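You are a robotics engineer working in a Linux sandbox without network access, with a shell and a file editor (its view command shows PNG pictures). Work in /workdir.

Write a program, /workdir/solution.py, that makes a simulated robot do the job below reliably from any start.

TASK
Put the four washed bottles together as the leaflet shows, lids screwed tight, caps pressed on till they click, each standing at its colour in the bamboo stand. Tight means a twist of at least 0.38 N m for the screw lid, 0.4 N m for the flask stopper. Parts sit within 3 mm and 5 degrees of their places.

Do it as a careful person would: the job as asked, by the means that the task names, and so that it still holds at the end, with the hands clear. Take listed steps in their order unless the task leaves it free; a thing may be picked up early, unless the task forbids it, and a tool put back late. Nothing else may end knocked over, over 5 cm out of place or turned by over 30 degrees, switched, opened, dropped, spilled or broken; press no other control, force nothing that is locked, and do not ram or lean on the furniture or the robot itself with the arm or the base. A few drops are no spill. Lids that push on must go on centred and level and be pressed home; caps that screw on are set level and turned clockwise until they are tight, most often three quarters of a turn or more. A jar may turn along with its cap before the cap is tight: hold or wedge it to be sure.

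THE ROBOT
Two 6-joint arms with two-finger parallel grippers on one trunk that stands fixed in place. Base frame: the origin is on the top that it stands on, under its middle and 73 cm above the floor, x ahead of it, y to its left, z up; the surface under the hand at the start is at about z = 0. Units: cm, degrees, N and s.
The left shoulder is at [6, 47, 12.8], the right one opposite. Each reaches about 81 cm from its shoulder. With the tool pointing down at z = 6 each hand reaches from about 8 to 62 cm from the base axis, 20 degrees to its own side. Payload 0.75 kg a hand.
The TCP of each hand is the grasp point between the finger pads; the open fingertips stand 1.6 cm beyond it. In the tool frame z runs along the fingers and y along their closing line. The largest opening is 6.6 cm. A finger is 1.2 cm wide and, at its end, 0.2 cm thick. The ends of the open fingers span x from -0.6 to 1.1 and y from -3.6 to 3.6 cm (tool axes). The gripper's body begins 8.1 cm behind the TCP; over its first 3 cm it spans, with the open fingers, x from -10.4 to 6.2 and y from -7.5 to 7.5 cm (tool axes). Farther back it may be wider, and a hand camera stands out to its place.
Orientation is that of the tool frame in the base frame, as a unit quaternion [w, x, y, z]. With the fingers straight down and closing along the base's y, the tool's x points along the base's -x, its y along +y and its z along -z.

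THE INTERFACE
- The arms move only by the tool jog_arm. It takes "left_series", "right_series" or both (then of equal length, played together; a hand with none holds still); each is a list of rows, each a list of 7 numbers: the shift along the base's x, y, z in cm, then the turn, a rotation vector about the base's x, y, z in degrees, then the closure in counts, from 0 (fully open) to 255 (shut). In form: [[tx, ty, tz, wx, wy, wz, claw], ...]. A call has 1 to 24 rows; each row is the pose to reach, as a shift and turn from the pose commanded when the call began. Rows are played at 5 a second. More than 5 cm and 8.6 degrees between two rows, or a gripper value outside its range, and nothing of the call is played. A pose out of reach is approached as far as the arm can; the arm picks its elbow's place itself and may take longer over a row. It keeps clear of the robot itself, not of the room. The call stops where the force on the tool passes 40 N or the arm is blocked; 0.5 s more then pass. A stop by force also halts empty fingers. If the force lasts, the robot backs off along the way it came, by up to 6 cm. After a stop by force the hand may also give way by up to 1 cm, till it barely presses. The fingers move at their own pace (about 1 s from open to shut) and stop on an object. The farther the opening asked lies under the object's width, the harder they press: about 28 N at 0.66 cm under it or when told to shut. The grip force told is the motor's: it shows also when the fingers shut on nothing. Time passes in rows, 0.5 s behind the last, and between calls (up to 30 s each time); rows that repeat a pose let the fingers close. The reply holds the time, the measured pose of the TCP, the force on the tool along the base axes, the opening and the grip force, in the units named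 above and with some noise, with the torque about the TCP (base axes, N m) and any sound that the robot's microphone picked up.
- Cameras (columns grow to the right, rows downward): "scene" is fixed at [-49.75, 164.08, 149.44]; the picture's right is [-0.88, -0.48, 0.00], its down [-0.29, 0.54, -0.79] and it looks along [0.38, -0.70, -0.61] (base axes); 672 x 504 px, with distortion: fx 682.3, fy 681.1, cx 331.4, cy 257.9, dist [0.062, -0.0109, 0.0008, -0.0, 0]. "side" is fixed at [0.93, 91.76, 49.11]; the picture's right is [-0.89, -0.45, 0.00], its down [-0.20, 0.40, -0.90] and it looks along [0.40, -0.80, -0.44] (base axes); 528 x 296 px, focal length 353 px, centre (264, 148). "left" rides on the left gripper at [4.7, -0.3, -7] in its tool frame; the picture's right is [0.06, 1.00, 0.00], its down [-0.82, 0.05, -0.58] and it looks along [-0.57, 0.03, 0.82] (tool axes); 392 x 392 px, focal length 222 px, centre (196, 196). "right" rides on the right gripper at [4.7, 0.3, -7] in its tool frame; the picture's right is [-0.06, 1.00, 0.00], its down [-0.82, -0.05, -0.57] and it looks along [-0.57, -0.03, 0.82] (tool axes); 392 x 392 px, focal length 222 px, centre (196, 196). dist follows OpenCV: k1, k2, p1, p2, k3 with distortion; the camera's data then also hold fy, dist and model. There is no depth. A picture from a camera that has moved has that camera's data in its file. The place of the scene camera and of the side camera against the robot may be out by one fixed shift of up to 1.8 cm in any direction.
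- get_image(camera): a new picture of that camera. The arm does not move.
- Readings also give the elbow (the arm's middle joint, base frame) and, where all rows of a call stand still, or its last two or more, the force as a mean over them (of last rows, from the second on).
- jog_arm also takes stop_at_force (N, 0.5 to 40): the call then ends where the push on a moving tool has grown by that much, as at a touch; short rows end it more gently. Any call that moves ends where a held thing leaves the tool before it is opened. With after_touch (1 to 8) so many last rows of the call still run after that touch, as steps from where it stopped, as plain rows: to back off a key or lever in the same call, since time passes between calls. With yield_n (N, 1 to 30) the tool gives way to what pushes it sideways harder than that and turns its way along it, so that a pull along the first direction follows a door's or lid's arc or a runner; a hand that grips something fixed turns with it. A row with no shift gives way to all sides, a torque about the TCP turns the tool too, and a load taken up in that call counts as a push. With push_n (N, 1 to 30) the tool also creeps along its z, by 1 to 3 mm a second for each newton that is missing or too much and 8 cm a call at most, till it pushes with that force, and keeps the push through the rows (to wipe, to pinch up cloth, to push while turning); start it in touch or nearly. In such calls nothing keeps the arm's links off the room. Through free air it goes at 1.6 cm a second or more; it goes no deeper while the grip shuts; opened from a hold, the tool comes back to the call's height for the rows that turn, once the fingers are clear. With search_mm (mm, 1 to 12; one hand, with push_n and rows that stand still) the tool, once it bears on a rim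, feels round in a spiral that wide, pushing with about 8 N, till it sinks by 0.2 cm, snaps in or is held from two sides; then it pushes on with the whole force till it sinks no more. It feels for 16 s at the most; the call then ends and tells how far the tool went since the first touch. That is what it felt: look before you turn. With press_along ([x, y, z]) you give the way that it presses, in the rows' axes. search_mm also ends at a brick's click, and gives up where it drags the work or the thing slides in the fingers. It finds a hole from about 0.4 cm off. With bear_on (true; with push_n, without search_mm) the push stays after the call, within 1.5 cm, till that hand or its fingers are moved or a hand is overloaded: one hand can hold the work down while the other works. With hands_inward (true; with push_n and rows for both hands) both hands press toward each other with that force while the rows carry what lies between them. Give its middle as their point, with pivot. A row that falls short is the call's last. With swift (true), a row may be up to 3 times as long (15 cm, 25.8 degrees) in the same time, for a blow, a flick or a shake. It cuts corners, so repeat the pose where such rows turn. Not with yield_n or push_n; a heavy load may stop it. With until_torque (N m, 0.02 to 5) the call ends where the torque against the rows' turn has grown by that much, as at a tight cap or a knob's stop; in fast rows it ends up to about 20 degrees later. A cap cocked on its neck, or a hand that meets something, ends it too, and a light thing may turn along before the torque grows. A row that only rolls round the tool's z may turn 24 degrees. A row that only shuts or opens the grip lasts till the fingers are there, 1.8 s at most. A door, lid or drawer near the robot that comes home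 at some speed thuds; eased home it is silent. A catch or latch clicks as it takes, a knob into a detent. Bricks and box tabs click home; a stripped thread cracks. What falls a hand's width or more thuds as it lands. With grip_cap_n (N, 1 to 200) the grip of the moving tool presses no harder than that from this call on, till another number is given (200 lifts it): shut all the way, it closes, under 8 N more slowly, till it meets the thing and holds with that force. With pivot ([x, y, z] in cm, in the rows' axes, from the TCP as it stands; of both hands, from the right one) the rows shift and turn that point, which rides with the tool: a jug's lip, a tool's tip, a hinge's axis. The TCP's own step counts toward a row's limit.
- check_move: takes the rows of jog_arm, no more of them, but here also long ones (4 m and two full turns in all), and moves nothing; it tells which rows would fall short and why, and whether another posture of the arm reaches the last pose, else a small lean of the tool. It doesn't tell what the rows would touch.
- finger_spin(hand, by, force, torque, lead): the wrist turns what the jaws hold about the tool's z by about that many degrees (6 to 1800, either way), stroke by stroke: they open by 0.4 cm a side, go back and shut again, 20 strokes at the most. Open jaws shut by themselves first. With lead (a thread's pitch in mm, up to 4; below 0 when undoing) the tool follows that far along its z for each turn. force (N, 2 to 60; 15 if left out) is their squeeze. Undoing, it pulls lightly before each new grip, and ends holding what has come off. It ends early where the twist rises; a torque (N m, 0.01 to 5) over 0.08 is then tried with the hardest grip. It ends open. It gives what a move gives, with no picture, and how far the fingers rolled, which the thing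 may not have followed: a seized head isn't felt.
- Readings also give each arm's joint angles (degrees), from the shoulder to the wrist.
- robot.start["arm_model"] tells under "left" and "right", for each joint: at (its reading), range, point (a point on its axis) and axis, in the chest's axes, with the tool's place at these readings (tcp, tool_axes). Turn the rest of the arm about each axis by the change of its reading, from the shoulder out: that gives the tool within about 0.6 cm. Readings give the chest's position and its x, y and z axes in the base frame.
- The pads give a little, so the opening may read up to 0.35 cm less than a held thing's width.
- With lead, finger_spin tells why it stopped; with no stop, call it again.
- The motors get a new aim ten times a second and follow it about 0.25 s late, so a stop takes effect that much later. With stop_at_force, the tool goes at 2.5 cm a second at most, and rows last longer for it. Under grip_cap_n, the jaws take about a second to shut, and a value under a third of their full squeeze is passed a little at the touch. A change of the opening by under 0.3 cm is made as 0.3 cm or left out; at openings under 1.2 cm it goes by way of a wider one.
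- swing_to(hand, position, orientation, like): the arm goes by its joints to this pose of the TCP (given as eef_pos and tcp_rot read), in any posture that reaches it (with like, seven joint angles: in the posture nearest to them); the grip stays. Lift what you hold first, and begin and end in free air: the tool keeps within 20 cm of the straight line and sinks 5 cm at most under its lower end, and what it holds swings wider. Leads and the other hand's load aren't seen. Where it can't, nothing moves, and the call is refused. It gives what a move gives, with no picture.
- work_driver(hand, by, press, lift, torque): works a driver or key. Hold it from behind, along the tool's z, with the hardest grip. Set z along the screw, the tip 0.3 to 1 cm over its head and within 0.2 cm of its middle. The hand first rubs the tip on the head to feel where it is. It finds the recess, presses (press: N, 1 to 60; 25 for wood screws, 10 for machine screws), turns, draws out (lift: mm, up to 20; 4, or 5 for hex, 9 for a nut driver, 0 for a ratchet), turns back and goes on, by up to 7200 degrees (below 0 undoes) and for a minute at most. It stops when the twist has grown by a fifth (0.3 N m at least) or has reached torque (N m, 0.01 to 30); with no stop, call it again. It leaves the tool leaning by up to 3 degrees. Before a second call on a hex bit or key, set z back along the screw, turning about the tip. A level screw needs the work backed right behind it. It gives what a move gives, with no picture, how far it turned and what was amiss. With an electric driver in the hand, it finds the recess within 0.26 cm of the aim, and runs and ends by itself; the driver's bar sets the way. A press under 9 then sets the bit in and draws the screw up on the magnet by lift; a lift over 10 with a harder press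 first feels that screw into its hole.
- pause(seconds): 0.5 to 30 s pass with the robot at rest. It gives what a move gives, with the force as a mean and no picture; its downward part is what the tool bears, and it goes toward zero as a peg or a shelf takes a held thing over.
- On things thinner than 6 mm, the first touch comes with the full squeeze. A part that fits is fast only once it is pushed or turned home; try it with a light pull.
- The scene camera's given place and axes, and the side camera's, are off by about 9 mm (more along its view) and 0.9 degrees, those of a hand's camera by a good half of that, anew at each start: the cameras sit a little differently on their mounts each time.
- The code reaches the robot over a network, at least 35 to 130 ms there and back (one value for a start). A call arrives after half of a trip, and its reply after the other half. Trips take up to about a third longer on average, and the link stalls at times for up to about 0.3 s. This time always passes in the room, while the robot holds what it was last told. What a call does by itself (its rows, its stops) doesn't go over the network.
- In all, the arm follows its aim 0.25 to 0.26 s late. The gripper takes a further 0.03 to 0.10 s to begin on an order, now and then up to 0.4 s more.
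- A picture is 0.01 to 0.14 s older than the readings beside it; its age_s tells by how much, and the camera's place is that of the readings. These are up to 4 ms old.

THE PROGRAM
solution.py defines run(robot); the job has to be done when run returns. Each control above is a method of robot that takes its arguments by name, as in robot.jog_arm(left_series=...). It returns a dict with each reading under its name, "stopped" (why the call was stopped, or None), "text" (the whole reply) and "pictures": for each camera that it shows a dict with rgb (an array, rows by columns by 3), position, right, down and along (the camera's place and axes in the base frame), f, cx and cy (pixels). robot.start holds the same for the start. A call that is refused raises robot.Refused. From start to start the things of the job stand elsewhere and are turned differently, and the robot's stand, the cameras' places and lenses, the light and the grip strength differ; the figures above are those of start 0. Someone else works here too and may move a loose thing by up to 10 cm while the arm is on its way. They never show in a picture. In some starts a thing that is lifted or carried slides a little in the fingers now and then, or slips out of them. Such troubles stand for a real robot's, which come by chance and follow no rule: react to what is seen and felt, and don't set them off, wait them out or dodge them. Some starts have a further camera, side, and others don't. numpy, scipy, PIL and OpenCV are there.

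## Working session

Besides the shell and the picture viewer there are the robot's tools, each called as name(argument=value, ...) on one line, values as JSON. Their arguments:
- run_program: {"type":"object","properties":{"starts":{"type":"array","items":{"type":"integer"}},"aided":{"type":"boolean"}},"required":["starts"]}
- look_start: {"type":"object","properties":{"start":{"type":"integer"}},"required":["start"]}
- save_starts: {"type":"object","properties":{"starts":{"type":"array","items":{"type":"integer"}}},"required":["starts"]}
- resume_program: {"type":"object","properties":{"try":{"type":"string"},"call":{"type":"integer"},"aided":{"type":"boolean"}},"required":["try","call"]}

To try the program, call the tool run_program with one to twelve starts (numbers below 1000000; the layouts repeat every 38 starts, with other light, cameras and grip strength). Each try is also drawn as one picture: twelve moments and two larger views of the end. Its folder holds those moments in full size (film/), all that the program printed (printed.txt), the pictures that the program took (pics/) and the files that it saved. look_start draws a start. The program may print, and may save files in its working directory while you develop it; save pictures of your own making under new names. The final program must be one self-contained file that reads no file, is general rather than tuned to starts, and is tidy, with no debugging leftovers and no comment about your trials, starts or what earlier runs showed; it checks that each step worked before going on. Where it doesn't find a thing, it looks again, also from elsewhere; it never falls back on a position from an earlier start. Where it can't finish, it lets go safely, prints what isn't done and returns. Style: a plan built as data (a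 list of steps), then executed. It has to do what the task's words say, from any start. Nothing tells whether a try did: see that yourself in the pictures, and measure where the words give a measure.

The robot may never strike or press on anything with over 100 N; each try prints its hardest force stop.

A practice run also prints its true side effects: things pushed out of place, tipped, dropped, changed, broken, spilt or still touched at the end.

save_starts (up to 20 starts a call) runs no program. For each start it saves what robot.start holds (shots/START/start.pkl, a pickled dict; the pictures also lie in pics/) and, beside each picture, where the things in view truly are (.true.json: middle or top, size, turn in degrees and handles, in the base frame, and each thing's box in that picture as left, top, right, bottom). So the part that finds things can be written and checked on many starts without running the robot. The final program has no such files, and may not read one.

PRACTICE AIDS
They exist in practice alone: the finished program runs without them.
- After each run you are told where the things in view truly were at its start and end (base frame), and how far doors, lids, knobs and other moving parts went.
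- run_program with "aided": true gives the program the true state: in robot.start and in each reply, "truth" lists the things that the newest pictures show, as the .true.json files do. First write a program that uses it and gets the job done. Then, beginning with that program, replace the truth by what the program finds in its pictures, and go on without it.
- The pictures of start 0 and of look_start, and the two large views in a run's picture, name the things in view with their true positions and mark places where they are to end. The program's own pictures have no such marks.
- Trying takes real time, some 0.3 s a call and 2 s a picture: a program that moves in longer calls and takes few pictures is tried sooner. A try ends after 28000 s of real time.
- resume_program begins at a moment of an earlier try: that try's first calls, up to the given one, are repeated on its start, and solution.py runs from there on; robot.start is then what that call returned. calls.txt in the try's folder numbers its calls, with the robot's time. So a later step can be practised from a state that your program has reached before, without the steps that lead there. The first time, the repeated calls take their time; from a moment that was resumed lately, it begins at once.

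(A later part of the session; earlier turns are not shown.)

run_program(starts=[103,104,105,106,107,108,109,110,116,117,129,131], aided=false)

```text
start 103: the program ran to its end; ended at 1205 s after 884 calls; force stops 0; side effects: none; picture: runs/047_start103/film.png
truly, at the start (base frame, cm): bamboo bottle stand middle [42.2, -13.1, 1.7], turned -90.0 degrees; infuser bottle middle [43.8, 19.0, 8.0], turned -10.0 degrees; fruit basket middle [54.5, -40.2, 4.9], turned 142.0 degrees; pip sieve middle [26.2, -12.7, 1.3], turned -11.0 degrees; mixer bottle middle [36.2, -56.4, 7.5], turned 84.0 degrees; wire mixing ball middle [21.0, 10.8, 1.8], turned 80.0 degrees; strainer middle [40.1, -66.7, 1.3], turned 111.0 degrees; tea flask middle [34.3, 40.7, 8.3], turned 23.0 degrees; tea basket middle [53.2, 20.0, 3.6], turned -175.0 degrees; filter bottle middle [40.9, -39.0, 8.5], turned -24.0 degrees; filter holder middle [26.3, 26.8, 4.1], turned -68.0 degrees; carbon filter middle [17.5, -13.4, 2.6], turned 121.0 degrees; screw lid middle [29.5, -44.6, 2.3], turned 75.0 degrees; spout cap middle [30.3, 0.3, 1.0], turned -54.0 degrees; screw lid middle [34.9, 13.3, 2.2], turned -4.0 degrees; spout cap middle [25.2, -20.5, 1.0], turned 82.0 degrees
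truly, at the end (base frame, cm): bamboo bottle stand middle [42.2, -13.1, 1.7], turned -90.0 degrees; infuser bottle middle [42.4, 0.4, 8.8], turned -56.0 degrees; fruit basket middle [42.4, 0.3, 13.2], turned 155.0 degrees; pip sieve middle [42.3, 0.3, 18.3], turned -24.0 degrees; mixer bottle middle [42.5, -8.7, 8.3], turned 74.0 degrees; wire mixing ball middle [42.2, -8.2, 3.0], turned 36.0 degrees; tea flask middle [42.5, -17.7, 9.1], turned 177.0 degrees; tea basket middle [42.5, -17.6, 14.9], turned -4.0 degrees; filter bottle middle [42.6, -26.7, 9.3], turned -46.0 degrees; filter holder middle [42.5, -26.8, 14.9], turned 180.0 degrees; carbon filter middle [42.4, -26.7, 18.0], turned 40.0 degrees; screw lid middle [42.4, 0.4, 17.8], turned -5.0 degrees; spout cap middle [42.4, 0.4, 19.6], turned -42.0 degrees; screw lid middle [42.5, -8.7, 16.7], turned -161.0 degrees; spout cap middle [42.5, -8.7, 18.4], turned 74.0 degrees; flask stopper middle [42.5, -17.7, 17.4], turned 23.0 degrees
All steps are done.

start 104: the program ran to its end; ended at 1100 s after 832 calls; force stops 0; side effects: none; picture: runs/047_start104/film.png
truly, at the start (base frame, cm): bamboo bottle stand middle [37.6, 12.1, 1.7], turned -96.0 degrees; infuser bottle middle [57.2, 47.1, 8.0], turned -45.0 degrees; fruit basket middle [48.6, 2.2, 4.9], turned 75.0 degrees; pip sieve middle [18.7, 11.8, 1.3], turned 28.0 degrees; mixer bottle middle [54.4, -25.6, 7.5], turned 27.0 degrees; wire mixing ball middle [47.3, 44.2, 1.8], turned 30.0 degrees; strainer middle [52.7, -13.5, 1.3], turned 130.0 degrees; tea flask middle [46.1, 54.3, 8.3], turned 101.0 degrees; tea basket middle [7.9, 22.1, 3.6], turned -100.0 degrees; filter bottle middle [44.0, -13.4, 8.5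], turned -28.0 degrees; filter holder middle [70.0, 54.8, 4.1], turned -122.0 degrees; carbon filter middle [8.1, -5.6, 2.6], turned 167.0 degrees; screw lid middle [30.0, -15.7, 2.3], turned -88.0 degrees; spout cap middle [21.9, 27.0, 1.0], turned -65.0 degrees; screw lid middle [35.6, 47.7, 2.2], turned 65.0 degrees; spout cap middle [21.8, 3.6, 1.0], turned -49.0 degrees
truly, at the end (base frame, cm): bamboo bottle stand middle [37.7, 12.1, 1.7], turned -96.0 degrees; infuser bottle middle [39.5, 25.4, 8.8], turned -162.0 degrees; fruit basket middle [39.4, 25.4, 13.2], turned 17.0 degrees; pip sieve middle [39.3, 25.4, 18.3], turned -19.0 degrees; mixer bottle middle [38.4, 16.5, 8.3], turned -26.0 degrees; wire mixing ball middle [37.8, 16.6, 3.0], turned 173.0 degrees; strainer middle [38.4, 16.4, 15.7], turned 56.0 degrees; tea flask middle [37.6, 7.6, 9.1], turned -53.0 degrees; tea basket middle [37.6, 7.6, 14.9], turned -169.0 degrees; filter bottle middle [36.6, -1.4, 9.3], turned -46.0 degrees; filter holder middle [36.6, -1.4, 14.9], turned 141.0 degrees; carbon filter middle [36.5, -1.4, 18.0], turned 25.0 degrees; screw lid middle [39.5, 25.4, 17.8], turned 128.0 degrees; spout cap middle [39.5, 25.4, 19.6], turned -47.0 degrees; screw lid middle [38.4, 16.5, 16.7], turned 156.0 degrees; spout cap middle [38.4, 16.5, 18.4], turned -24.0 degrees
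All steps are done.

start 105: the program ran to its end; ended at 1229 s after 917 calls; force stops 1, the hardest at 40 N; side effects: none; picture: runs/047_start105/film.png
truly, at the start (base frame, cm): bamboo bottle stand middle [35.3, 10.2, 1.7], turned -91.0 degrees; infuser bottle middle [41.0, 36.6, 8.0], turned -162.0 degrees; fruit basket middle [41.1, -37.4, 4.9], turned 30.0 degrees; pip sieve middle [5.2, 9.6, 1.3], turned -128.0 degrees; mixer bottle middle [46.3, -23.4, 7.5], turned -12.0 degrees; wire mixing ball middle [24.7, 24.0, 1.8], turned -171.0 degrees; strainer middle [39.0, -15.1, 1.3], turned 58.0 degrees; tea flask middle [51.7, 56.8, 8.3], turned 99.0 degrees; tea basket middle [25.8, 13.3, 3.6], turned 162.0 degrees; filter bottle middle [48.3, -13.5, 8.5], turned -61.0 degrees; filter holder middle [17.1, 23.8, 4.1], turned -114.0 degrees; carbon filter middle [45.1, 12.9, 2.6], turned 65.0 degrees; screw lid middle [13.1, -12.5, 2.3], turned -162.0 degrees; spout cap middle [32.0, 33.1, 1.0], turned -121.0 degrees; screw lid middle [30.7, 52.6, 2.2], turned -15.0 degrees; spout cap middle [20.9, 3.9, 1.0], turned 116.0 degrees
truly, at the end (base frame, cm): bamboo bottle stand middle [35.3, 10.2, 1.7], turned -91.0 degrees; infuser bottle middle [35.8, 23.6, 8.8], turned -1.0 degrees; fruit basket middle [35.7, 23.6, 13.2], turned -45.0 degrees; pip sieve middle [35.7, 23.6, 18.3], turned 129.0 degrees; mixer bottle middle [35.6, 14.7, 8.3], turned -114.0 degrees; tea flask middle [35.5, 5.8, 9.1], turned -87.0 degrees; filter bottle middle [35.4, -3.4, 9.3], turned -155.0 degrees; filter holder middle [35.5, -3.5, 14.9], turned 142.0 degrees; carbon filter middle [35.5, -3.5, 18.0], turned 8.0 degrees; screw lid middle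 [35.8, 23.6, 17.8], turned -32.0 degrees; spout cap middle [35.8, 23.6, 19.6], turned 139.0 degrees; screw lid middle [35.6, 14.7, 16.7], turned 66.0 degrees; spout cap middle [35.6, 14.7, 18.4], turned 146.0 degrees; flask stopper middle [35.5, 5.8, 17.4], turned -35.0 degrees; flask cup middle [35.5, 5.8, 17.7], turned -108.0 degrees; screw lid middle [35.4, -3.4, 18.8], turned 46.0 degrees
Trouble: the filter bottle slipped out of the fingers.
Trouble: the yellow lid does not go in.
All steps are done.

start 106: the program ran to its end; ended at 1086 s after 789 calls; force stops 0; side effects: none; picture: runs/047_start106/film.png
truly, at the start (base frame, cm): bamboo bottle stand middle [39.5, 15.0, 1.7], turned -90.0 degrees; infuser bottle middle [48.7, 39.7, 8.0], turned -105.0 degrees; fruit basket middle [22.4, 5.2, 4.9], turned -83.0 degrees; pip sieve middle [19.2, 11.8, 1.3], turned 86.0 degrees; mixer bottle middle [43.7, -22.7, 7.5], turned -113.0 degrees; wire mixing ball middle [16.9, 33.1, 1.8], turned -101.0 degrees; strainer middle [64.6, -19.5, 1.3], turned 101.0 degrees; tea flask middle [65.2, 51.2, 8.3], turned 27.0 degrees; tea basket middle [21.5, 18.8, 3.6], turned 63.0 degrees; filter bottle middle [56.2, -13.0, 8.5], turned -29.0 degrees; filter holder middle [34.8, 40.9, 4.1], turned -92.0 degrees; carbon filter middle [49.5, 5.1, 2.6], turned 6.0 degrees; screw lid middle [29.8, -16.0, 2.3], turned 112.0 degrees; spout cap middle [23.7, 34.5, 1.0], turned -110.0 degrees; screw lid middle [21.9, 50.2, 2.2], turned 69.0 degrees; spout cap middle [22.7, -3.1, 1.0], turned 82.0 degrees
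truly, at the end (base frame, cm): bamboo bottle stand middle [39.5, 15.0, 1.7], turned -90.0 degrees; infuser bottle middle [39.7, 28.4, 8.8], turned -161.0 degrees; fruit basket middle [39.8, 28.4, 13.2], turned -81.0 degrees; pip sieve middle [39.8, 28.4, 18.3], turned 88.0 degrees; mixer bottle middle [39.7, 19.5, 8.3], turned -107.0 degrees; wire mixing ball middle [40.3, 19.8, 3.0], turned -152.0 degrees; strainer middle [39.6, 19.4, 15.7], turned 100.0 degrees; tea flask middle [39.8, 10.6, 9.1], turned -157.0 degrees; tea basket middle [39.7, 10.5, 14.9], turned -56.0 degrees; filter bottle middle [39.7, 1.5, 9.3], turned -58.0 degrees; filter holder middle [39.7, 1.5, 14.9], turned 178.0 degrees; carbon filter middle [39.6, 1.6, 18.0], turned 4.0 degrees; screw lid middle [39.7, 28.4, 17.8], turned 23.0 degrees; spout cap middle [39.7, 28.4, 19.6], turned -103.0 degrees; screw lid middle [39.7, 19.5, 16.7], turned -133.0 degrees; spout cap middle [39.7, 19.5, 18.4], turned 114.0 degrees
All steps are done.

start 107: the program ran to its end; ended at 1083 s after 805 calls; force stops 0; side effects: none; picture: runs/047_start107/film.png
truly, at the start (base frame, cm): bamboo bottle stand middle [35.4, 4.3, 1.7], turned -100.0 degrees; infuser bottle middle [57.1, 31.5, 8.0], turned 133.0 degrees; fruit basket middle [55.9, -40.3, 4.9], turned 26.0 degrees; pip sieve middle [15.3, 15.2, 1.3], turned 132.0 degrees; mixer bottle middle [52.8, -31.2, 7.5], turned -147.0 degrees; wire mixing ball middle [48.4, 9.5, 1.8], turned 16.0 degrees; strainer middle [43.1, -38.4, 1.3], turned 151.0 degrees; tea flask middle [38.6, 42.9, 8.3], turned -165.0 degrees; tea basket middle [55.1, 39.5, 3.6], turned 102.0 degrees; filter bottle middle [49.9, -20.4,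 8.5], turned -121.0 degrees; filter holder middle [46.6, 47.4, 4.1], turned 92.0 degrees; carbon filter middle [39.8, -25.0, 2.6], turned -168.0 degrees; screw lid middle [31.0, -22.9, 2.3], turned 8.0 degrees; spout cap middle [19.2, 27.1, 1.0], turned 166.0 degrees; screw lid middle [42.2, 33.2, 2.2], turned 178.0 degrees; spout cap middle [20.2, 6.0, 1.0], turned -178.0 degrees
truly, at the end (base frame, cm): bamboo bottle stand middle [35.4, 4.3, 1.7], turned -100.0 degrees; infuser bottle middle [38.0, 17.5, 8.8], turned 15.0 degrees; fruit basket middle [38.0, 17.5, 13.2], turned 23.0 degrees; pip sieve middle [38.0, 17.5, 18.3], turned 71.0 degrees; mixer bottle middle [36.4, 8.7, 8.3], turned -165.0 degrees; wire mixing ball middle [35.7, 8.8, 3.0], turned -45.0 degrees; strainer middle [36.3, 8.7, 15.7], turned 142.0 degrees; tea flask middle [34.8, -0.1, 9.1], turned 43.0 degrees; tea basket middle [34.8, -0.2, 14.9], turned -47.0 degrees; filter bottle middle [33.5, -9.1, 9.3], turned -139.0 degrees; filter holder middle [33.5, -9.1, 14.9], turned -15.0 degrees; carbon filter middle [33.5, -9.1, 18.0], turned 171.0 degrees; screw lid middle [38.0, 17.5, 17.8], turned -99.0 degrees; spout cap middle [38.0, 17.5, 19.6], turned -179.0 degrees; screw lid middle [36.4, 8.7, 16.7], turned 1.0 degrees; spout cap middle [36.4, 8.7, 18.4], turned -158.0 degrees
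All steps are done.

start 108: the program ran to its end; ended at 1100 s after 806 calls; force stops 0; side effects: none; picture: runs/047_start108/film.png
truly, at the start (base frame, cm): bamboo bottle stand middle [42.2, 8.4, 1.7], turned -82.0 degrees; infuser bottle middle [52.5, 43.0, 8.0], turned -39.0 degrees; fruit basket middle [42.9, -33.3, 4.9], turned 8.0 degrees; pip sieve middle [17.4, 18.3, 1.3], turned -103.0 degrees; mixer bottle middle [62.0, -24.4, 7.5], turned 5.0 degrees; wire mixing ball middle [15.1, 8.1, 1.8], turned -96.0 degrees; strainer middle [12.2, -19.1, 1.3], turned -83.0 degrees; tea flask middle [39.1, 40.0, 8.3], turned -172.0 degrees; tea basket middle [10.2, 29.8, 3.6], turned -3.0 degrees; filter bottle middle [44.4, -25.1, 8.5], turned -89.0 degrees; filter holder middle [30.8, 47.8, 4.1], turned -27.0 degrees; carbon filter middle [30.4, 0.3, 2.6], turned 8.0 degrees; screw lid middle [32.9, -23.5, 2.3], turned 56.0 degrees; spout cap middle [28.7, 27.0, 1.0], turned 61.0 degrees; screw lid middle [30.3, 38.9, 2.2], turned -108.0 degrees; spout cap middle [24.2, -4.7, 1.0], turned -106.0 degrees
truly, at the end (base frame, cm): bamboo bottle stand middle [42.2, 8.4, 1.7], turned -82.0 degrees; infuser bottle middle [40.6, 21.8, 8.8], turned -170.0 degrees; fruit basket middle [40.6, 21.8, 13.2], turned -1.0 degrees; mixer bottle middle [41.7, 12.9, 8.3], turned -98.0 degrees; wire mixing ball middle [42.5, 12.8, 3.0], turned 162.0 degrees; strainer middle [41.8, 12.8, 15.7], turned 171.0 degrees; tea flask middle [43.0, 4.0, 9.1], turned 106.0 degrees; tea basket middle [43.0, 4.1, 14.9], turned -111.0 degrees; filter bottle middle [44.3, -5.0, 9.3], turned -122.0 degrees; filter holder middle [44.3, -5.1, 14.9], turned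 -135.0 degrees; carbon filter middle [44.3, -5.0, 18.0], turned -57.0 degrees; screw lid middle [40.6, 21.8, 17.8], turned -71.0 degrees; spout cap middle [40.6, 21.8, 19.6], turned 97.0 degrees; screw lid middle [41.7, 12.9, 16.7], turned 4.0 degrees; spout cap middle [41.7, 12.9, 18.4], turned -86.0 degrees; flask stopper middle [43.0, 4.0, 17.4], turned -12.0 degrees
All steps are done.

start 109: the program ran to its end; ended at 1250 s after 889 calls; force stops 0; side effects: none; picture: runs/047_start109/film.png
truly, at the start (base frame, cm): bamboo bottle stand middle [38.5, 12.7, 1.7], turned -91.0 degrees; infuser bottle middle [47.7, 45.1, 8.0], turned 48.0 degrees; fruit basket middle [25.4, 11.4, 4.9], turned 115.0 degrees; pip sieve middle [28.8, 23.5, 1.3], turned 56.0 degrees; mixer bottle middle [65.8, -22.8, 7.5], turned -104.0 degrees; wire mixing ball middle [49.1, 15.5, 1.8], turned -77.0 degrees; strainer middle [54.2, -30.3, 1.3], turned 89.0 degrees; tea flask middle [35.5, 39.9, 8.3], turned -65.0 degrees; tea basket middle [17.8, 30.2, 3.6], turned -129.0 degrees; filter bottle middle [51.0, -7.5, 8.5], turned -88.0 degrees; filter holder middle [26.5, 56.1, 4.1], turned -48.0 degrees; carbon filter middle [52.9, -16.0, 2.6], turned -140.0 degrees; screw lid middle [34.8, -15.7, 2.3], turned -92.0 degrees; spout cap middle [16.5, 37.0, 1.0], turned -37.0 degrees; screw lid middle [26.0, 44.0, 2.2], turned -110.0 degrees; spout cap middle [23.2, 2.4, 1.0], turned 48.0 degrees
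truly, at the end (base frame, cm): bamboo bottle stand middle [38.6, 12.7, 1.7], turned -91.0 degrees; infuser bottle middle [39.0, 26.1, 8.8], turned -24.0 degrees; fruit basket middle [39.1, 26.1, 13.2], turned 99.0 degrees; pip sieve middle [39.1, 26.0, 18.3], turned 51.0 degrees; mixer bottle middle [38.9, 17.2, 8.3], turned -89.0 degrees; wire mixing ball middle [38.2, 17.3, 3.0], turned 122.0 degrees; tea flask middle [38.7, 8.3, 9.1], turned -159.0 degrees; tea basket middle [38.7, 8.3, 14.9], turned 176.0 degrees; filter bottle middle [38.7, -0.9, 9.3], turned -151.0 degrees; filter holder middle [38.7, -1.0, 14.9], turned 149.0 degrees; carbon filter middle [38.6, -1.0, 18.0], turned 161.0 degrees; screw lid middle [39.0, 26.1, 17.8], turned 150.0 degrees; spout cap middle [13.6, 37.0, 1.6], turned -39.0 degrees; screw lid middle [38.9, 17.2, 16.7], turned 58.0 degrees; spout cap middle [38.9, 17.2, 18.4], turned 74.0 degrees; flask stopper middle [38.7, 8.3, 17.4], turned -156.0 degrees
Trouble: the filter bottle slipped out of the fingers.
Trouble: the filter bottle slipped out of the fingers.
Trouble: the green cap fell off.
Trouble: the green cap lies where it cannot be taken.
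Trouble: the green cap lies where it cannot be taken.
Trouble: the green cap lies where it cannot be taken.
Trouble: the green cap lies where it cannot be taken.
Trouble: the green cap lies where it cannot be taken.
Stopping: gave up on the green cap.
Not done: click green cap (green lid).

start 110: the program ran to its end; ended at 949 s after 627 calls; force stops 0; side effects: none; picture: runs/047_start110/film.png
truly, at the start (base frame, cm): bamboo bottle stand middle [37.6, -1.3, 1.7], turned -90.0 degrees; infuser bottle middle [52.2, 26.8, 8.0], turned -45.0 degrees; fruit basket middle [27.1, -37.1, 4.9], turned 58.0 degrees; pip sieve middle [41.9, -28.4, 1.3], turned 173.0 degrees; mixer bottle middle [65.2, -36.9, 7.5], turned -6.0 degrees; wire mixing ball middle [15.8, 15.3, 1.8], turned -72.0 degrees; strainer middle [50.0, -44.4, 1.3], turned 140.0 degrees; tea flask middle [58.2, 36.2, 8.3], turned -115.0 degrees; tea basket middle [42.0, 23.8, 3.6], turned -15.0 degrees; filter bottle middle [56.0, -30.8, 8.5], turned 7.0 degrees; filter holder middle [16.1, 7.6, 4.1], turned -65.0 degrees; carbon filter middle [17.3, -54.9, 2.6], turned -31.0 degrees; screw lid middle [18.2, -25.0, 2.3], turned 167.0 degrees; spout cap middle [22.8, 9.7, 1.0], turned 17.0 degrees; screw lid middle [23.2, 25.8, 2.2], turned 66.0 degrees; spout cap middle [14.7, -4.7, 1.0], turned 105.0 degrees
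truly, at the end (base frame, cm): bamboo bottle stand middle [37.6, -1.3, 1.7], turned -90.0 degrees; infuser bottle middle [38.0, 12.2, 8.8], turned -68.0 degrees; fruit basket middle [27.1, -37.1, 4.9], turned 58.0 degrees; pip sieve middle [41.9, -28.4, 1.3], turned 173.0 degrees; mixer bottle middle [38.1, 3.1, 8.3], turned 42.0 degrees; wire mixing ball middle [15.8, 15.3, 1.8], turned -72.0 degrees; strainer middle [50.0, -44.4, 1.3], turned 140.0 degrees; tea flask middle [37.9, -5.8, 9.1], turned -162.0 degrees; tea basket middle [48.1, 27.0, 1.8], turned -55.0 degrees; filter bottle middle [37.7, -14.9, 9.3], turned 34.0 degrees; filter holder middle [37.7, -14.9, 14.9], turned -101.0 degrees; carbon filter middle [17.3, -54.9, 2.6], turned -31.0 degrees; screw lid middle [18.2, -25.0, 2.3], turned 167.0 degrees; spout cap middle [22.8, 9.7, 1.0], turned 17.0 degrees; screw lid middle [23.2, 25.8, 2.2], turned 66.0 degrees; spout cap middle [14.7, -4.7, 1.0], turned 105.0 degrees
Trouble: the tea basket was not found.
Trouble: the tea basket was not found.
Trouble: the tea basket was not found.
Trouble: the tea basket was not found.
Trouble: the tea basket was not found.
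Trouble: the tea basket was not found.
Stopping: gave up on the tea basket.
Not done: insert tea basket (tea flask).
Not done: sink wire ball (mixer bottle).
Not done: insert fruit basket (infuser bottle).
Not done: insert carbon filter (filter holder).
Not done: insert strainer (mixer bottle).
Not done: insert pip sieve (fruit basket).
Not done: recheck carbon filter (filter holder).
Not done: screw yellow lid (filter bottle).
Not done: recheck tea basket (tea flask).
Not done: screw stopper (tea flask).
Not done: recheck strainer (mixer bottle).
Not done: screw blue lid (mixer bottle).
Not done: recheck pip sieve (fruit basket).
Not done: screw green lid (infuser bottle).
Not done: click yellow cap (yellow lid).
Not done: click red cup (stopper).
Not done: click blue cap (blue lid).
Not done: click green cap (green lid).

start 116: the program ran to its end; ended at 1112 s after 820 calls; force stops 0; side effects: none; picture: runs/047_start116/film.png
truly, at the start (base frame, cm): bamboo bottle stand middle [37.2, 3.9, 1.7], turned -94.0 degrees; infuser bottle middle [67.8, 33.7, 8.0], turned -96.0 degrees; fruit basket middle [59.9, -28.4, 4.9], turned 108.0 degrees; pip sieve middle [25.5, 11.2, 1.3], turned 95.0 degrees; mixer bottle middle [42.1, -36.3, 7.5], turned -22.0 degrees; wire mixing ball middle [20.8, 18.7, 1.8], turned 79.0 degrees; strainer middle [29.5, -34.8, 1.3], turned 176.0 degrees; tea flask middle [20.1, 38.6, 8.3], turned -157.0 degrees; tea basket middle [47.2, 29.3, 3.6], turned -90.0 degrees; filter bottle middle [40.5, -24.2, 8.5], turned -94.0 degrees; filter holder middle [57.4, 33.9, 4.1], turned 173.0 degrees; carbon filter middle [48.2, -16.1, 2.6], turned 34.0 degrees; screw lid middle [31.5, -22.2, 2.3], turned 77.0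 degrees; spout cap middle [27.8, 22.3, 1.0], turned -107.0 degrees; screw lid middle [32.8, 33.2, 2.2], turned -87.0 degrees; spout cap middle [20.6, 2.1, 1.0], turned 46.0 degrees
truly, at the end (base frame, cm): bamboo bottle stand middle [37.2, 3.9, 1.7], turned -94.0 degrees; infuser bottle middle [38.4, 17.5, 8.8], turned -160.0 degrees; fruit basket middle [38.4, 17.4, 13.2], turned 145.0 degrees; pip sieve middle [38.5, 17.4, 18.3], turned 77.0 degrees; mixer bottle middle [37.8, 8.5, 8.3], turned -112.0 degrees; wire mixing ball middle [38.1, 7.9, 3.0], turned -115.0 degrees; tea flask middle [37.0, -0.6, 9.1], turned 135.0 degrees; tea basket middle [37.1, -0.5, 14.9], turned -167.0 degrees; filter bottle middle [36.7, -9.6, 9.3], turned -113.0 degrees; filter holder middle [36.7, -9.6, 14.9], turned 87.0 degrees; carbon filter middle [36.7, -9.6, 18.0], turned 11.0 degrees; screw lid middle [38.4, 17.5, 17.8], turned -4.0 degrees; spout cap middle [38.4, 17.5, 19.6], turned -70.0 degrees; screw lid middle [37.8, 8.5, 16.7], turned 27.0 degrees; spout cap middle [37.8, 8.5, 18.4], turned 67.0 degrees; flask stopper middle [37.0, -0.6, 17.4], turned 55.0 degrees
All steps are done.

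start 117: the program ran to its end; ended at 1143 s after 833 calls; force stops 0; side effects: none; picture: runs/047_start117/film.png
truly, at the start (base frame, cm): bamboo bottle stand middle [36.9, 5.4, 1.7], turned 86.0 degrees; infuser bottle middle [52.0, 33.8, 8.0], turned 2.0 degrees; fruit basket middle [24.9, 8.4, 4.9], turned -18.0 degrees; pip sieve middle [7.6, 24.6, 1.3], turned -79.0 degrees; mixer bottle middle [50.1, -35.8, 7.5], turned 65.0 degrees; wire mixing ball middle [17.7, 13.9, 1.8], turned -157.0 degrees; strainer middle [34.4, -31.3, 1.3], turned -88.0 degrees; tea flask middle [22.4, 60.2, 8.3], turned -37.0 degrees; tea basket middle [28.5, 39.9, 3.6], turned 18.0 degrees; filter bottle middle [44.8, -19.7, 8.5], turned -96.0 degrees; filter holder middle [61.8, 41.2, 4.1], turned 105.0 degrees; carbon filter middle [36.9, -21.7, 2.6], turned -49.0 degrees; screw lid middle [15.7, -9.6, 2.3], turned -108.0 degrees; spout cap middle [19.7, 24.7, 1.0], turned -73.0 degrees; screw lid middle [41.0, 33.7, 2.2], turned -150.0 degrees; spout cap middle [27.3, 1.3, 1.0], turned 116.0 degrees
truly, at the end (base frame, cm): bamboo bottle stand middle [36.9, 5.4, 1.7], turned 86.0 degrees; infuser bottle middle [35.8, -8.1, 8.8], turned -117.0 degrees; fruit basket middle [35.8, -8.1, 13.2], turned -106.0 degrees; pip sieve middle [35.8, -8.1, 18.3], turned -126.0 degrees; mixer bottle middle [36.3, 0.8, 8.3], turned 43.0 degrees; wire mixing ball middle [35.6, 0.6, 3.0], turned -139.0 degrees; strainer middle [36.2, 0.8, 15.7], turned -115.0 degrees; tea flask middle [36.9, 10.0, 9.1], turned 113.0 degrees; tea basket middle [36.9, 10.0, 14.9], turned -137.0 degrees; filter bottle middle [37.6, 18.8, 9.3], turned -68.0 degrees; filter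 holder middle [37.6, 18.8, 14.9], turned 26.0 degrees; carbon filter middle [37.6, 18.8, 18.0], turned -17.0 degrees; screw lid middle [35.8, -8.1, 17.8], turned 59.0 degrees; spout cap middle [35.8, -8.1, 19.6], turned -76.0 degrees; screw lid middle [36.3, 0.8, 16.7], turned 25.0 degrees; spout cap middle [36.3, 0.8, 18.4], turned 64.0 degrees
All steps are done.

start 129: the program ran to its end; ended at 1256 s after 940 calls; force stops 0; side effects: none; picture: runs/047_start129/film.png
truly, at the start (base frame, cm): bamboo bottle stand middle [39.5, -5.0, 1.7], turned -90.0 degrees; infuser bottle middle [45.3, 27.0, 8.0], turned -102.0 degrees; fruit basket middle [6.0, -23.1, 4.9], turned -125.0 degrees; pip sieve middle [48.1, -18.8, 1.3], turned 10.0 degrees; mixer bottle middle [41.6, -50.2, 7.5], turned 149.0 degrees; wire mixing ball middle [18.9, 4.6, 1.8], turned -112.0 degrees; strainer middle [48.7, -33.7, 1.3], turned -172.0 degrees; tea flask middle [45.3, 36.3, 8.3], turned 70.0 degrees; tea basket middle [32.3, 42.6, 3.6], turned 51.0 degrees; filter bottle middle [57.1, -37.5, 8.5], turned -110.0 degrees; filter holder middle [26.3, 4.7, 4.1], turned -87.0 degrees; carbon filter middle [27.7, -45.9, 2.6], turned -117.0 degrees; screw lid middle [39.3, -30.8, 2.3], turned -78.0 degrees; spout cap middle [24.3, 16.5, 1.0], turned 30.0 degrees; screw lid middle [46.0, 19.1, 2.2], turned 92.0 degrees; spout cap middle [24.9, -14.7, 1.0], turned -148.0 degrees
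truly, at the end (base frame, cm): bamboo bottle stand middle [39.5, -5.0, 1.7], turned -90.0 degrees; infuser bottle middle [39.7, 8.6, 8.8], turned 140.0 degrees; fruit basket middle [39.8, 8.5, 13.1], turned 175.0 degrees; pip sieve middle [39.7, 8.5, 18.3], turned -30.0 degrees; mixer bottle middle [39.9, -0.6, 8.3], turned 155.0 degrees; wire mixing ball middle [39.9, 0.1, 3.0], turned 176.0 degrees; strainer middle [40.0, -0.6, 15.7], turned 176.0 degrees; tea flask middle [39.9, -9.5, 9.1], turned -49.0 degrees; tea basket middle [40.0, -9.5, 14.9], turned -39.0 degrees; filter bottle middle [39.8, -18.6, 9.3], turned -113.0 degrees; filter holder middle [39.8, -18.6, 14.9], turned -148.0 degrees; carbon filter middle [39.9, -18.5, 18.0], turned -105.0 degrees; screw lid middle [39.7, 8.6, 17.8], turned 146.0 degrees; spout cap middle [39.7, 8.6, 19.6], turned 41.0 degrees; screw lid middle [39.9, -0.6, 16.7], turned -62.0 degrees; spout cap middle [39.9, -0.6, 18.4], turned -154.0 degrees
All steps are done.

start 131: the program ran to its end; ended at 1105 s after 796 calls; force stops 0; side effects: none; picture: runs/047_start131/film.png
truly, at the start (base frame, cm): bamboo bottle stand middle [40.5, 5.8, 1.7], turned -88.0 degrees; infuser bottle middle [56.3, 31.4, 8.0], turned 77.0 degrees; fruit basket middle [43.5, -20.1, 4.9], turned 43.0 degrees; pip sieve middle [30.7, -3.1, 1.3], turned 140.0 degrees; mixer bottle middle [53.5, -40.8, 7.5], turned -151.0 degrees; wire mixing ball middle [22.6, -4.4, 1.8], turned -98.0 degrees; strainer middle [44.2, -38.6, 1.3], turned -66.0 degrees; tea flask middle [60.5, 40.7, 8.3], turned 54.0 degrees; tea basket middle [24.6, 41.7, 3.6], turned -149.0 degrees; filter bottle middle [57.1, -23.5,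 8.5], turned 62.0 degrees; filter holder middle [10.3, 19.1, 4.1], turned -168.0 degrees; carbon filter middle [35.1, -29.0, 2.6], turned 128.0 degrees; screw lid middle [34.2, -21.0, 2.3], turned -170.0 degrees; spout cap middle [23.8, 22.0, 1.0], turned -97.0 degrees; screw lid middle [35.7, 34.3, 2.2], turned -32.0 degrees; spout cap middle [20.8, -15.4, 1.0], turned 100.0 degrees
truly, at the end (base frame, cm): bamboo bottle stand middle [40.6, 5.8, 1.7], turned -89.0 degrees; infuser bottle middle [40.4, 19.2, 8.8], turned 0.0 degrees; fruit basket middle [40.4, 19.3, 13.2], turned 61.0 degrees; pip sieve middle [40.4, 19.2, 18.3], turned 154.0 degrees; mixer bottle middle [40.7, 10.4, 8.3], turned -154.0 degrees; wire mixing ball middle [40.5, 10.7, 3.0], turned -162.0 degrees; tea flask middle [40.9, 1.3, 9.1], turned -21.0 degrees; tea basket middle [40.9, 1.3, 14.9], turned 164.0 degrees; filter bottle middle [41.2, -7.7, 9.3], turned -23.0 degrees; filter holder middle [41.1, -7.8, 14.9], turned 46.0 degrees; carbon filter middle [41.1, -7.8, 18.0], turned 42.0 degrees; screw lid middle [40.4, 19.2, 17.8], turned 103.0 degrees; spout cap middle [40.4, 19.2, 19.6], turned -82.0 degrees; screw lid middle [40.7, 10.4, 16.7], turned 165.0 degrees; spout cap middle [40.7, 10.4, 18.4], turned 122.0 degrees; flask stopper middle [40.9, 1.3, 17.4], turned 85.0 degrees
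All steps are done.
```

```bash
cd /workdir; cp solution.py dev/final_v3.py; ls runs/047_start110 runs/047_start109; ls runs/047_start110/pics | wc -l; ls runs/047_start110/pics | head -100 | tr '\n' ' '; head -5 runs/047_start110/calls.txt | cut -c1-200; cat /tmp/seq.py
```

```text
runs/047_start109:
calls.txt
film
film.png
pics
printed.txt
solution.py

runs/047_start110:
calls.txt
film
film.png
pics
printed.txt
solution.py
522
000_left.json 000_left.png 000_right.json 000_right.png 000_scene.json 000_scene.png 000_side.json 000_side.png 005_left.json 005_left.png 007_left.json 007_left.png 010_left.json 010_left.png 012_left.json 012_left.png 014_left.json 014_left.png 017_left.json 017_left.png 019_left.json 019_left.png 022_left.json 022_left.png 024_left.json 024_left.png 026_left.json 026_left.png 029_left.json 029_left.png 031_left.json 031_left.png 035_right.json 035_right.png 037_right.json 037_right.png 040_right.json 040_right.png 042_right.json 042_right.png 044_right.json 044_right.png 047_right.json 047_right.png 049_right.json 049_right.png 052_right.json 052_right.png 054_right.json 054_right.png 056_right.json 056_right.png 059_right.json 059_right.png 061_right.json 061_right.png 066_left.json 066_left.png 069_left.json 069_left.png 073_left.json 073_left.png 075_left.json 075_left.png 079_left.json 079_left.png 087_left.json 087_left.png 091_right.json 091_right.png 096_right.json 096_right.png 099_right.json 099_right.png 102_right.json 102_right.png 106_right.json 106_right.png 118_right.json 118_right.png 122_left.json 122_left.png 128_left.json 128_left.png 130_left.json 130_left.png 134_left.json 134_left.png 136_left.json 136_left.png 142_left.json 142_left.png 153_left.json 153_left.png 157_right.json 157_right.png 160_right.json 160_right.png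 164_right.json 164_right.png 1 4.2 s jog_arm
2 6.5 s jog_arm
3 7.9 s jog_arm
4 8.0 s get_image
5 9.9 s jog_arm
import sys,glob,os,cv2,numpy as np
run,t0,t1,n=sys.argv[1],float(sys.argv[2]),float(sys.argv[3]),int(sys.argv[4])
C=[l.split() for l in open(run+'/calls.txt') if 'get_image' in l]; P=sorted(glob.glob(run+'/pics/*.png'),key=lambda p:int(os.path.basename(p).split('_')[0]))[-len(C):]
S=[(c,p) for c,p in zip(C,P) if t0<=float(c[1])<=t1]; print(len(S))
S=[S[i] for i in sorted(set(np.linspace(0,len(S)-1,n).astype(int)))]; T=[]
for c,p in S:
    im=cv2.resize(cv2.imread(p)[::-1,::-1],(220,220),interpolation=cv2.INTER_AREA); cv2.putText(im,f'{c[0]} {float(c[1]):.0f}s {os.path.basename(p).split("_")[1][0]}',(3,14),0,.5,(0,255,0),1); T.append(im)
while len(T)%8: T.append(T[0]*0)
cv2.imwrite(sys.argv[5],np.vstack([np.hstack(T[i:i+8]) for i in range(0,len(T),8)]))
```

View /workdir/runs/047_start110/film.png

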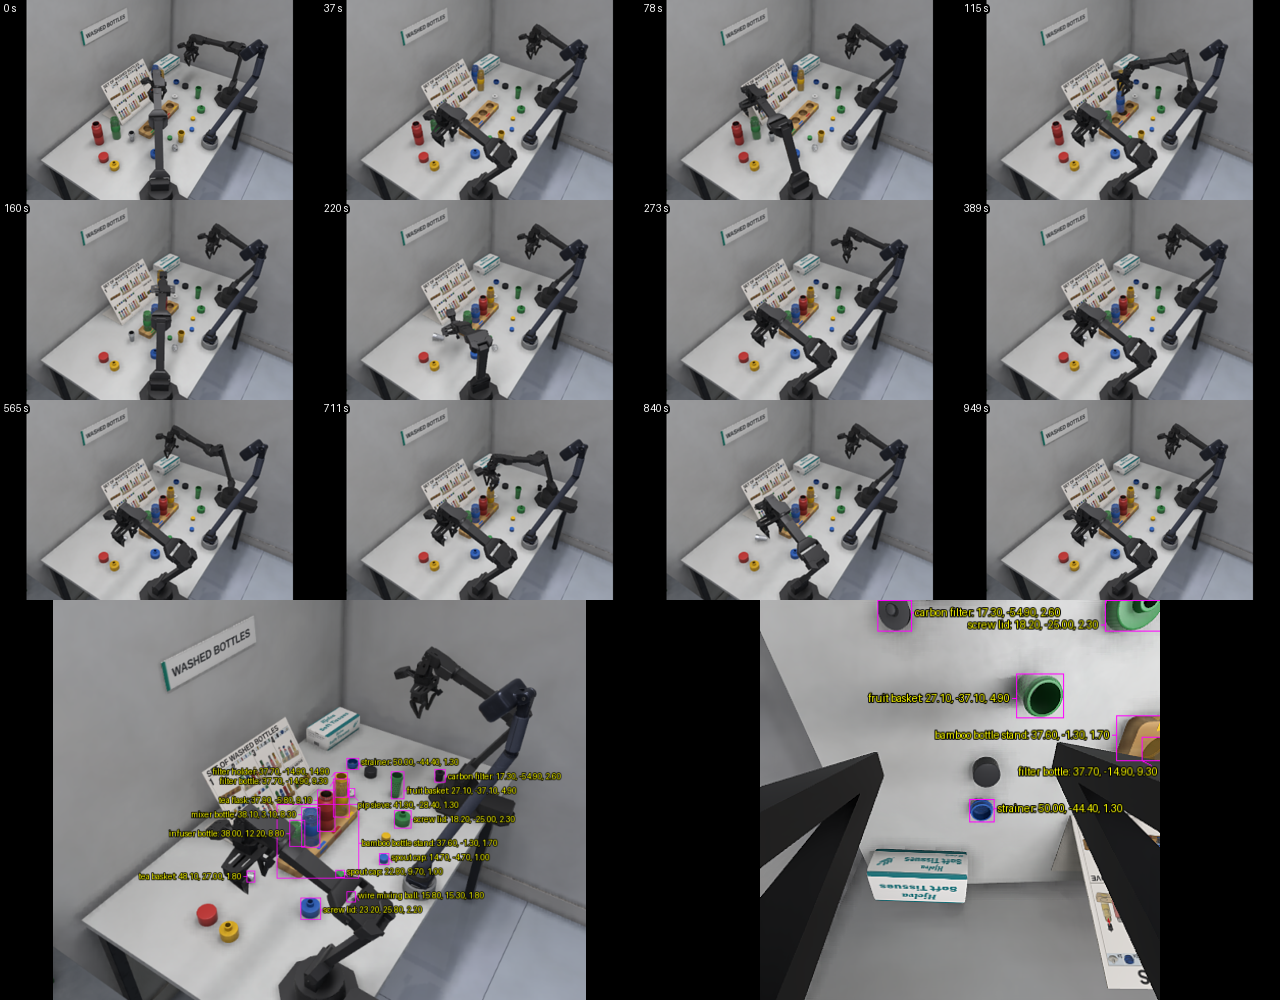

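```bash
cd /workdir; cat src/60_eyes.py
```

```text
# --------------------------------------------------------------------------- looking round

# Hand poses as (heading inwards, distance from the shoulder, height, tilt) from which the table is searched.
PARKED = (0, 18, 33, 0)
FIRST_LOOKS = [(-14, 19, 33, -3), (18, 19, 33, -3), (50, 19, 33, -3), (85, 22, 33, -3), (62, 40, 32, 5),
               (32, 40, 32, 5), (0, 40, 32, 5)]
MORE_LOOKS = [(-10, 30, 30, 0), (14, 47, 31, 10), (16, 30, 27, -8), (46, 30, 27, -8), (75, 32, 27, -5), (78, 46, 29, 8),
              (105, 24, 33, -3), (68, 16, 30, -8), (-12, 15, 32, -10)]
# Tool tilt, turn and roll for the looks at the stand that calibrate the wrist.
STAND_LOOKS = [(15, 0, 0), (10, 0, 45), (25, -35, 0), (38, -12, -15), (25, 25, 30)]
# How far a thing may have sunk (cm) and swung (degrees) in the fingers.
SLIDES = [(0, 0), (0.3, 0), (0.6, 0), (1.0, 0), (0, 6), (0, -6), (0.3, 12), (0.3, -12)]
FOUND = 0.27  # the least fit with which a part counts as found
SCREWED = ("yellow lid", "blue lid", "green lid", "stopper")


class Workplace:
    """The two arms and the table as far as it is known, with safe moves and ways to look at things."""

    def __init__(self, robot):
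        self.robot = robot
        self.arms = [Arm(robot, side) for side in SIDES]
        self.stand = Thing("stand", "wood", StandShape())
        self.parts = {name: Thing(name, colour, shape) for name, (colour, shape) in PARTS.items()}
        self.room = Room(self.arms, [self.stand, *self.parts.values()])
        self.rng = np.random.default_rng(0)
        self.stand_shots = []

    def note(self, *words):
        """For what is worth knowing about a step."""

    @staticmethod
    def polar(arm, inward, distance, height, tilt):
        yaw = SIDES[arm.side] * inward
        tcp = SHOULDER[arm.side] * [1, 1, 0] + about(2, yaw) @ [distance, 0, height]
        return arm.model.joints(tcp, tool_axes(yaw, tilt))

    @staticmethod
    def aimed(arm, target, yaw, tilt, roll, height):
        """Joints from which the camera has target well in view, or None."""
        for more in range(0, 40, 5):
            axes = tool_axes(yaw, tilt + more, roll)
            ray, lens = axes @ about(1, -13) @ UP, axes @ arm.model.lens
            q = arm.model.joints(target + ray * (height + lens[2] - target[2]) / ray[2] - lens, axes)
            if in_range(q) and q[2] > 35:
                return q
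        return None

    def check(self, arm):
        if arm.has_lost():
            raise Trouble(f"the {arm.held.thing.name} slipped out of the fingers")
        if arm.stopped:
            raise Trouble(f"the {arm.side} arm was stopped: {arm.stopped}")

    def go(self, arm, q):
        """Takes an arm round everything to these joint readings, with the other one out of its way."""
        for other in self.arms:
            if other is not arm and np.abs(other.q - self.polar(other, *PARKED)).max() > 5:
                self.travel(other, self.polar(other, *PARKED))
        self.travel(arm, q)

    def travel(self, arm, q):
        for margin, effort in ((1.8, 600), (1.8, 1500), (1.2, 1500), (0.8, 2000)):
            corners = self.room.route(arm, q, margin, effort)
            if corners:
                arm.follow(corners, 3.4 if margin > 1.5 else 2.0)
                return self.check(arm)
        raise Trouble(f"no free way for the {arm.side} arm")

    def look(self, arm):
        shot = Shot(arm, self.robot.get_image(camera=arm.side)["pictures"][arm.side])
        if arm.held:
            arm.held.carry(*arm.model.tool(shot.q)[:2])
        return shot

    def tour(self, arm, poses):
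        """Pictures from these poses, all of them high above the table."""
        shots = []
        for q in poses:
            if q is not None and in_range(q):
                arm.follow([q])
                self.check(arm)
                shots.append(self.look(arm))
        return shots

    def survey(self):
        """Calibrates both arms on the stand, then finds the leaflet and all the parts."""
        for arm in self.arms:
            offset = arm.pose()[0] - SHOULDER[arm.side]
            inward = SIDES[arm.side] * heading(arm.side, arm.pose()[0])
            arm.follow([self.polar(arm, inward, min(math.hypot(*offset[:2]), 30), 33, 0), self.polar(arm, *PARKED)])
        shots = [shot for arm in self.arms for shot in self.calibrate(arm)]
        cloud = self.locate_leaflet(shots)
        self.search(shots, self.room.free_places([36, 0], 85, 1.0))
        adjust(shots, self.room.standing(), (4, 2.5, 1.5))
        self.search(shots, self.room.free_places([36, 0], 85, 1.0))
        self.search_table(MORE_LOOKS)
        self.room.add_clutter(cloud)

    def locate_leaflet(self, shots):
        """Finds the leaflet, if need be with more pictures. Returns all the spots that were seen in space."""
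        for arm in [None, *self.arms]:
            if arm:
                shots = shots + self.tour(arm, [self.polar(arm, *pose) for pose in MORE_LOOKS[2:6]])
                arm.follow([self.polar(arm, *PARKED)])
            cloud = point_cloud(shots)
            self.room.leaflet = find_leaflet(cloud, self.stand, self.rng)
            if self.room.leaflet is not None:
                return cloud
        raise Trouble("the leaflet was not found")

    def calibrate(self, arm):
        """Fits an arm's errors to pictures of its fingers and of the stand. Returns these pictures."""
        shots, fitted, sign = self.tour(arm, [self.polar(arm, *pose) for pose in FIRST_LOOKS]), [], SIDES[arm.side]
        fit_mount(shots[:6])

        def learn(pictures):
            for shot in pictures:
                shot.eye, shot.axes = arm.model.camera(shot.q)
                if spot_stand(shot, self.stand, 3 if len(fitted) < 2 else 1.5, self.rng):
                    fitted.append(shot)
                    fit_arms(self.stand_shots + fitted, self.stand)

        learn(sorted(shots, key=lambda shot: -(shot.tint("wood") * shot.free).sum())[:3])
        if not fitted:
            shots += self.tour(arm, [self.polar(arm, *pose) for pose in MORE_LOOKS[2:6]])
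            learn(shots[-4:])
        if self.stand.at is None:
            raise Trouble("the stand was not found")
        middle = self.stand.top() - [0, 3 * sign, 0]
        nearer = self.tour(arm, [self.aimed(arm, middle, heading(arm.side, middle) + sign * turn, tilt, sign * roll, 29)
                                 for tilt, turn, roll in STAND_LOOKS])
        arm.follow([self.polar(arm, *PARKED)])
        learn(nearer)
        self.stand_shots += [shot for shot in fitted if shot.stray < 8]
        adjust(self.stand_shots, [self.stand], (2, 1.5))
        for shot in shots + nearer:
            if shot not in self.stand_shots:
                shot.eye, shot.axes = arm.model.camera(shot.q)
        return shots + nearer

    def missing(self):
        return [part for part in self.parts.values() if part.at is None]

    def search(self, shots, places, fallen=False):
        """Looks in these pictures for the parts whose place is not known, the larger ones first.

        With fallen, they may also lie on their sides.
        """
        waiting = self.missing()
        bodies = self.room.bodies() if waiting else []
        views = [(shot, unexplained(shot, bodies)) for shot in shots if waiting]
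        while waiting:
            part, others = waiting[0], self.room.standing()
            found, quality = best_place(views, part, places, others)
            for rival in waiting[1:] if quality > FOUND else ():
                if rival.colour == part.colour:
                    nearby = places[np.linalg.norm(places - found.at, axis=1) < 2.5]
                    there, fits = best_place(views, rival, nearby, others)
                    if fits > quality + 0.03:
                        part, found, quality = rival, there, fits
            if fallen:
                there, fits = best_place(views, part, places, others, fallen)
                if fits > max(quality + 0.1, FOUND + 0.05):
                    found, quality = there, fits
            self.note("search", part.name, found and found.at, found and found.axes[:, 2], quality)
            waiting.remove(part)
            if quality > FOUND:
                part.at, part.axes = found.at, found.axes
                views = [(shot, mask & unexplained(shot, [hull_points(part)])) for shot, mask in views]
                places = places[np.linalg.norm(places - part.at, axis=1) > part.shape.radius + 1.5]
                self.room.span = min(self.room.span[0], part.at[1] - 6), max(self.room.span[1], part.at[1] + 6)

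    def search_table(self, poses, fallen=False):
        for arm in self.arms:
            if self.missing():
                self.go(arm, self.polar(arm, *PARKED))
                shots = self.tour(arm, [self.polar(arm, *pose) for pose in poses])
                self.search(shots, self.room.free_places([36, 0], 85, 1.0), fallen)

    def looks_at(self, target):
        """Yields pictures of a place, one after the other, from several sides and with either arm."""
        for arm in sorted(self.arms, key=lambda arm: np.linalg.norm(target - SHOULDER[arm.side])):
            for turn in (0, 35, -35):
                q = self.aimed(arm, target, heading(arm.side, target) + turn, 0, 0, 27)
                if q is not None and self.room.clearance(arm, q)[0] > 1.5:
                    self.go(arm, q)
                    yield self.look(arm)

    def find_again(self, part, everywhere=True):
        """Searches for a part that is not where it was: round that place first, then all over the table."""
        near, shots = None if part.at is None else part.middle() * [1, 1, 0], []
        part.at = part.base = None
        for shot in () if near is None else self.looks_at(near + 3 * UP):
            shots.append(shot)
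            self.search(shots, self.room.free_places(near, 20, 0.7), fallen=True)
            if part.at is not None:
                return
        for poses in (FIRST_LOOKS, MORE_LOOKS) if everywhere else ():
            self.search_table(poses, fallen=True)

    def rack(self):
        """The stand and all that is in it."""
        return [self.stand] + [part for part in self.parts.values() if part.base]

    def find_rack(self):
        """Measures the stand anew, also if it has been moved."""
        for shot in self.looks_at(self.stand.top()):
            if self.measure(shot, self.stand, 2.0):
                return
            seen = replace(self.stand, at=None)
            if spot_stand(shot, seen, 0.5, self.rng):
                step, pivot = difference(seen.at, seen.axes, self.stand.at, self.stand.axes), self.stand.at.copy()
                for member in self.rack():
                    member.shift(step, pivot)
        raise Trouble("the stand is not seen")

    def lock_rack(self, shot, members, span):
        """Shifts the rack by the joint outline of these members, which is harder to mistake than that of one."""
        others = [thing for thing in self.room.things if thing.at is not None and thing not in members]
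        probes = [replace(member) for member in members]
        lock(shot, probes, others, span)
        shift = probes[0].at - members[0].at
        self.note("rack", shift)
        for member in self.rack():
            member.at = member.at + shift

    def measure(self, shot, thing, span, strictness=1.0):
        """Corrects the place of a thing, and of what is joined to it. False if it is not seen there."""
        others = [other for other in self.room.things if other.at is not None and other is not thing]
        probe = replace(thing)
        match = lock(shot, [probe], others, span)
        freedom = np.diag([0.3, 0.3, 0.2, 0, 0, 1.0])[[0, 1, 2, 5] if thing is self.stand else [0, 1, 2]]
        if not thing.stands():
            freedom = np.vstack([freedom, thing.swings(2, 2)])
        count, share, _ = fit([shot], probe, others, freedom, probe.middle(), (3, 2, 1.5))
        self.note("measure", thing.name, probe.at - thing.at, match, count, share, shot, probe)
        if min(match / 0.22, count / 12, share / 0.35) < strictness:
            return False
        step, pivot = difference(probe.at, probe.axes, thing.at, thing.axes), thing.at.copy()
        for member in self.rack() if thing in self.rack() else [thing]:
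            member.shift(step * [1, 1, member is thing or thing.name not in SCREWED, 1, 1, 1], pivot)
        return True

    def measure_held(self, arm, shot):
        """Corrects how the held thing sits in the fingers, also if it has slid or swung. Returns how well it fits."""
        thing, (tcp, tool) = arm.held.thing, arm.model.tool(shot.q)[:2]
        across, pivot = unit(np.cross(tool[:, 1], UP)), tcp + tool @ TIP
        freedom = np.array([[*across * 0.25, 0, 0, 0], [*tool[:, 1] * 0.08, 0, 0, 0], [0, 0, 0.25, 0, 0, 0],
                            [0, 0, 0, *tool[:, 1] * 2.5], [0, 0, 0, *across * 0.7]])
        best = replace(thing)
        share = fit([shot], best, [], freedom * 0.3, pivot, (2, 1.5))[1]
        needed = share + 0.07
        for sunk, swung in SLIDES if share < 0.88 * arm.held.share else ():
            probe = replace(thing)
            probe.shift(np.r_[-sunk * UP, swung * tool[:, 1]], pivot)
            lock(shot, [probe], [], 0.3)
            found = fit([shot], probe, [], freedom, pivot, (4, 3, 2, 1.5))[1]
            if found > needed:
                best, share, needed = probe, found, found + 0.01
        self.note("held", thing.name, (best.at - thing.at) @ tool, spin_of(best.axes @ thing.axes.T) @ tool, share, shot, best)
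        if share > 0.35:
            thing.at, thing.axes = best.at, best.axes
            arm.held = Hold.of(thing, tcp, tool, arm.held.width, share)
        return share
```

```bash
cd /workdir; python3 /tmp/seq.py runs/047_start110 195 262 24 /tmp/m.png; awk '$2>195 && $2<240' runs/047_start110/calls.txt | tr '\n' ';'
```

```text
18
153 195.2 s jog_arm;154 195.2 s get_image;155 196.5 s jog_arm;156 197.9 s jog_arm;157 198.0 s get_image;158 199.8 s jog_arm;159 201.1 s jog_arm;160 201.2 s get_image;161 204.8 s jog_arm;162 204.9 s get_image;163 205.9 s jog_arm;164 206.9 s jog_arm;165 207.0 s get_image;166 208.5 s jog_arm;167 210.7 s jog_arm;168 211.8 s jog_arm;169 213.4 s jog_arm;170 213.5 s get_image;171 216.8 s jog_arm;172 220.1 s jog_arm;173 220.2 s get_image;174 223.1 s jog_arm;175 223.1 s get_image;176 225.5 s jog_arm;177 225.6 s get_image;178 229.3 s jog_arm;179 229.4 s get_image;180 233.5 s jog_arm;181 238.0 s jog_arm;182 238.1 s get_image;
```

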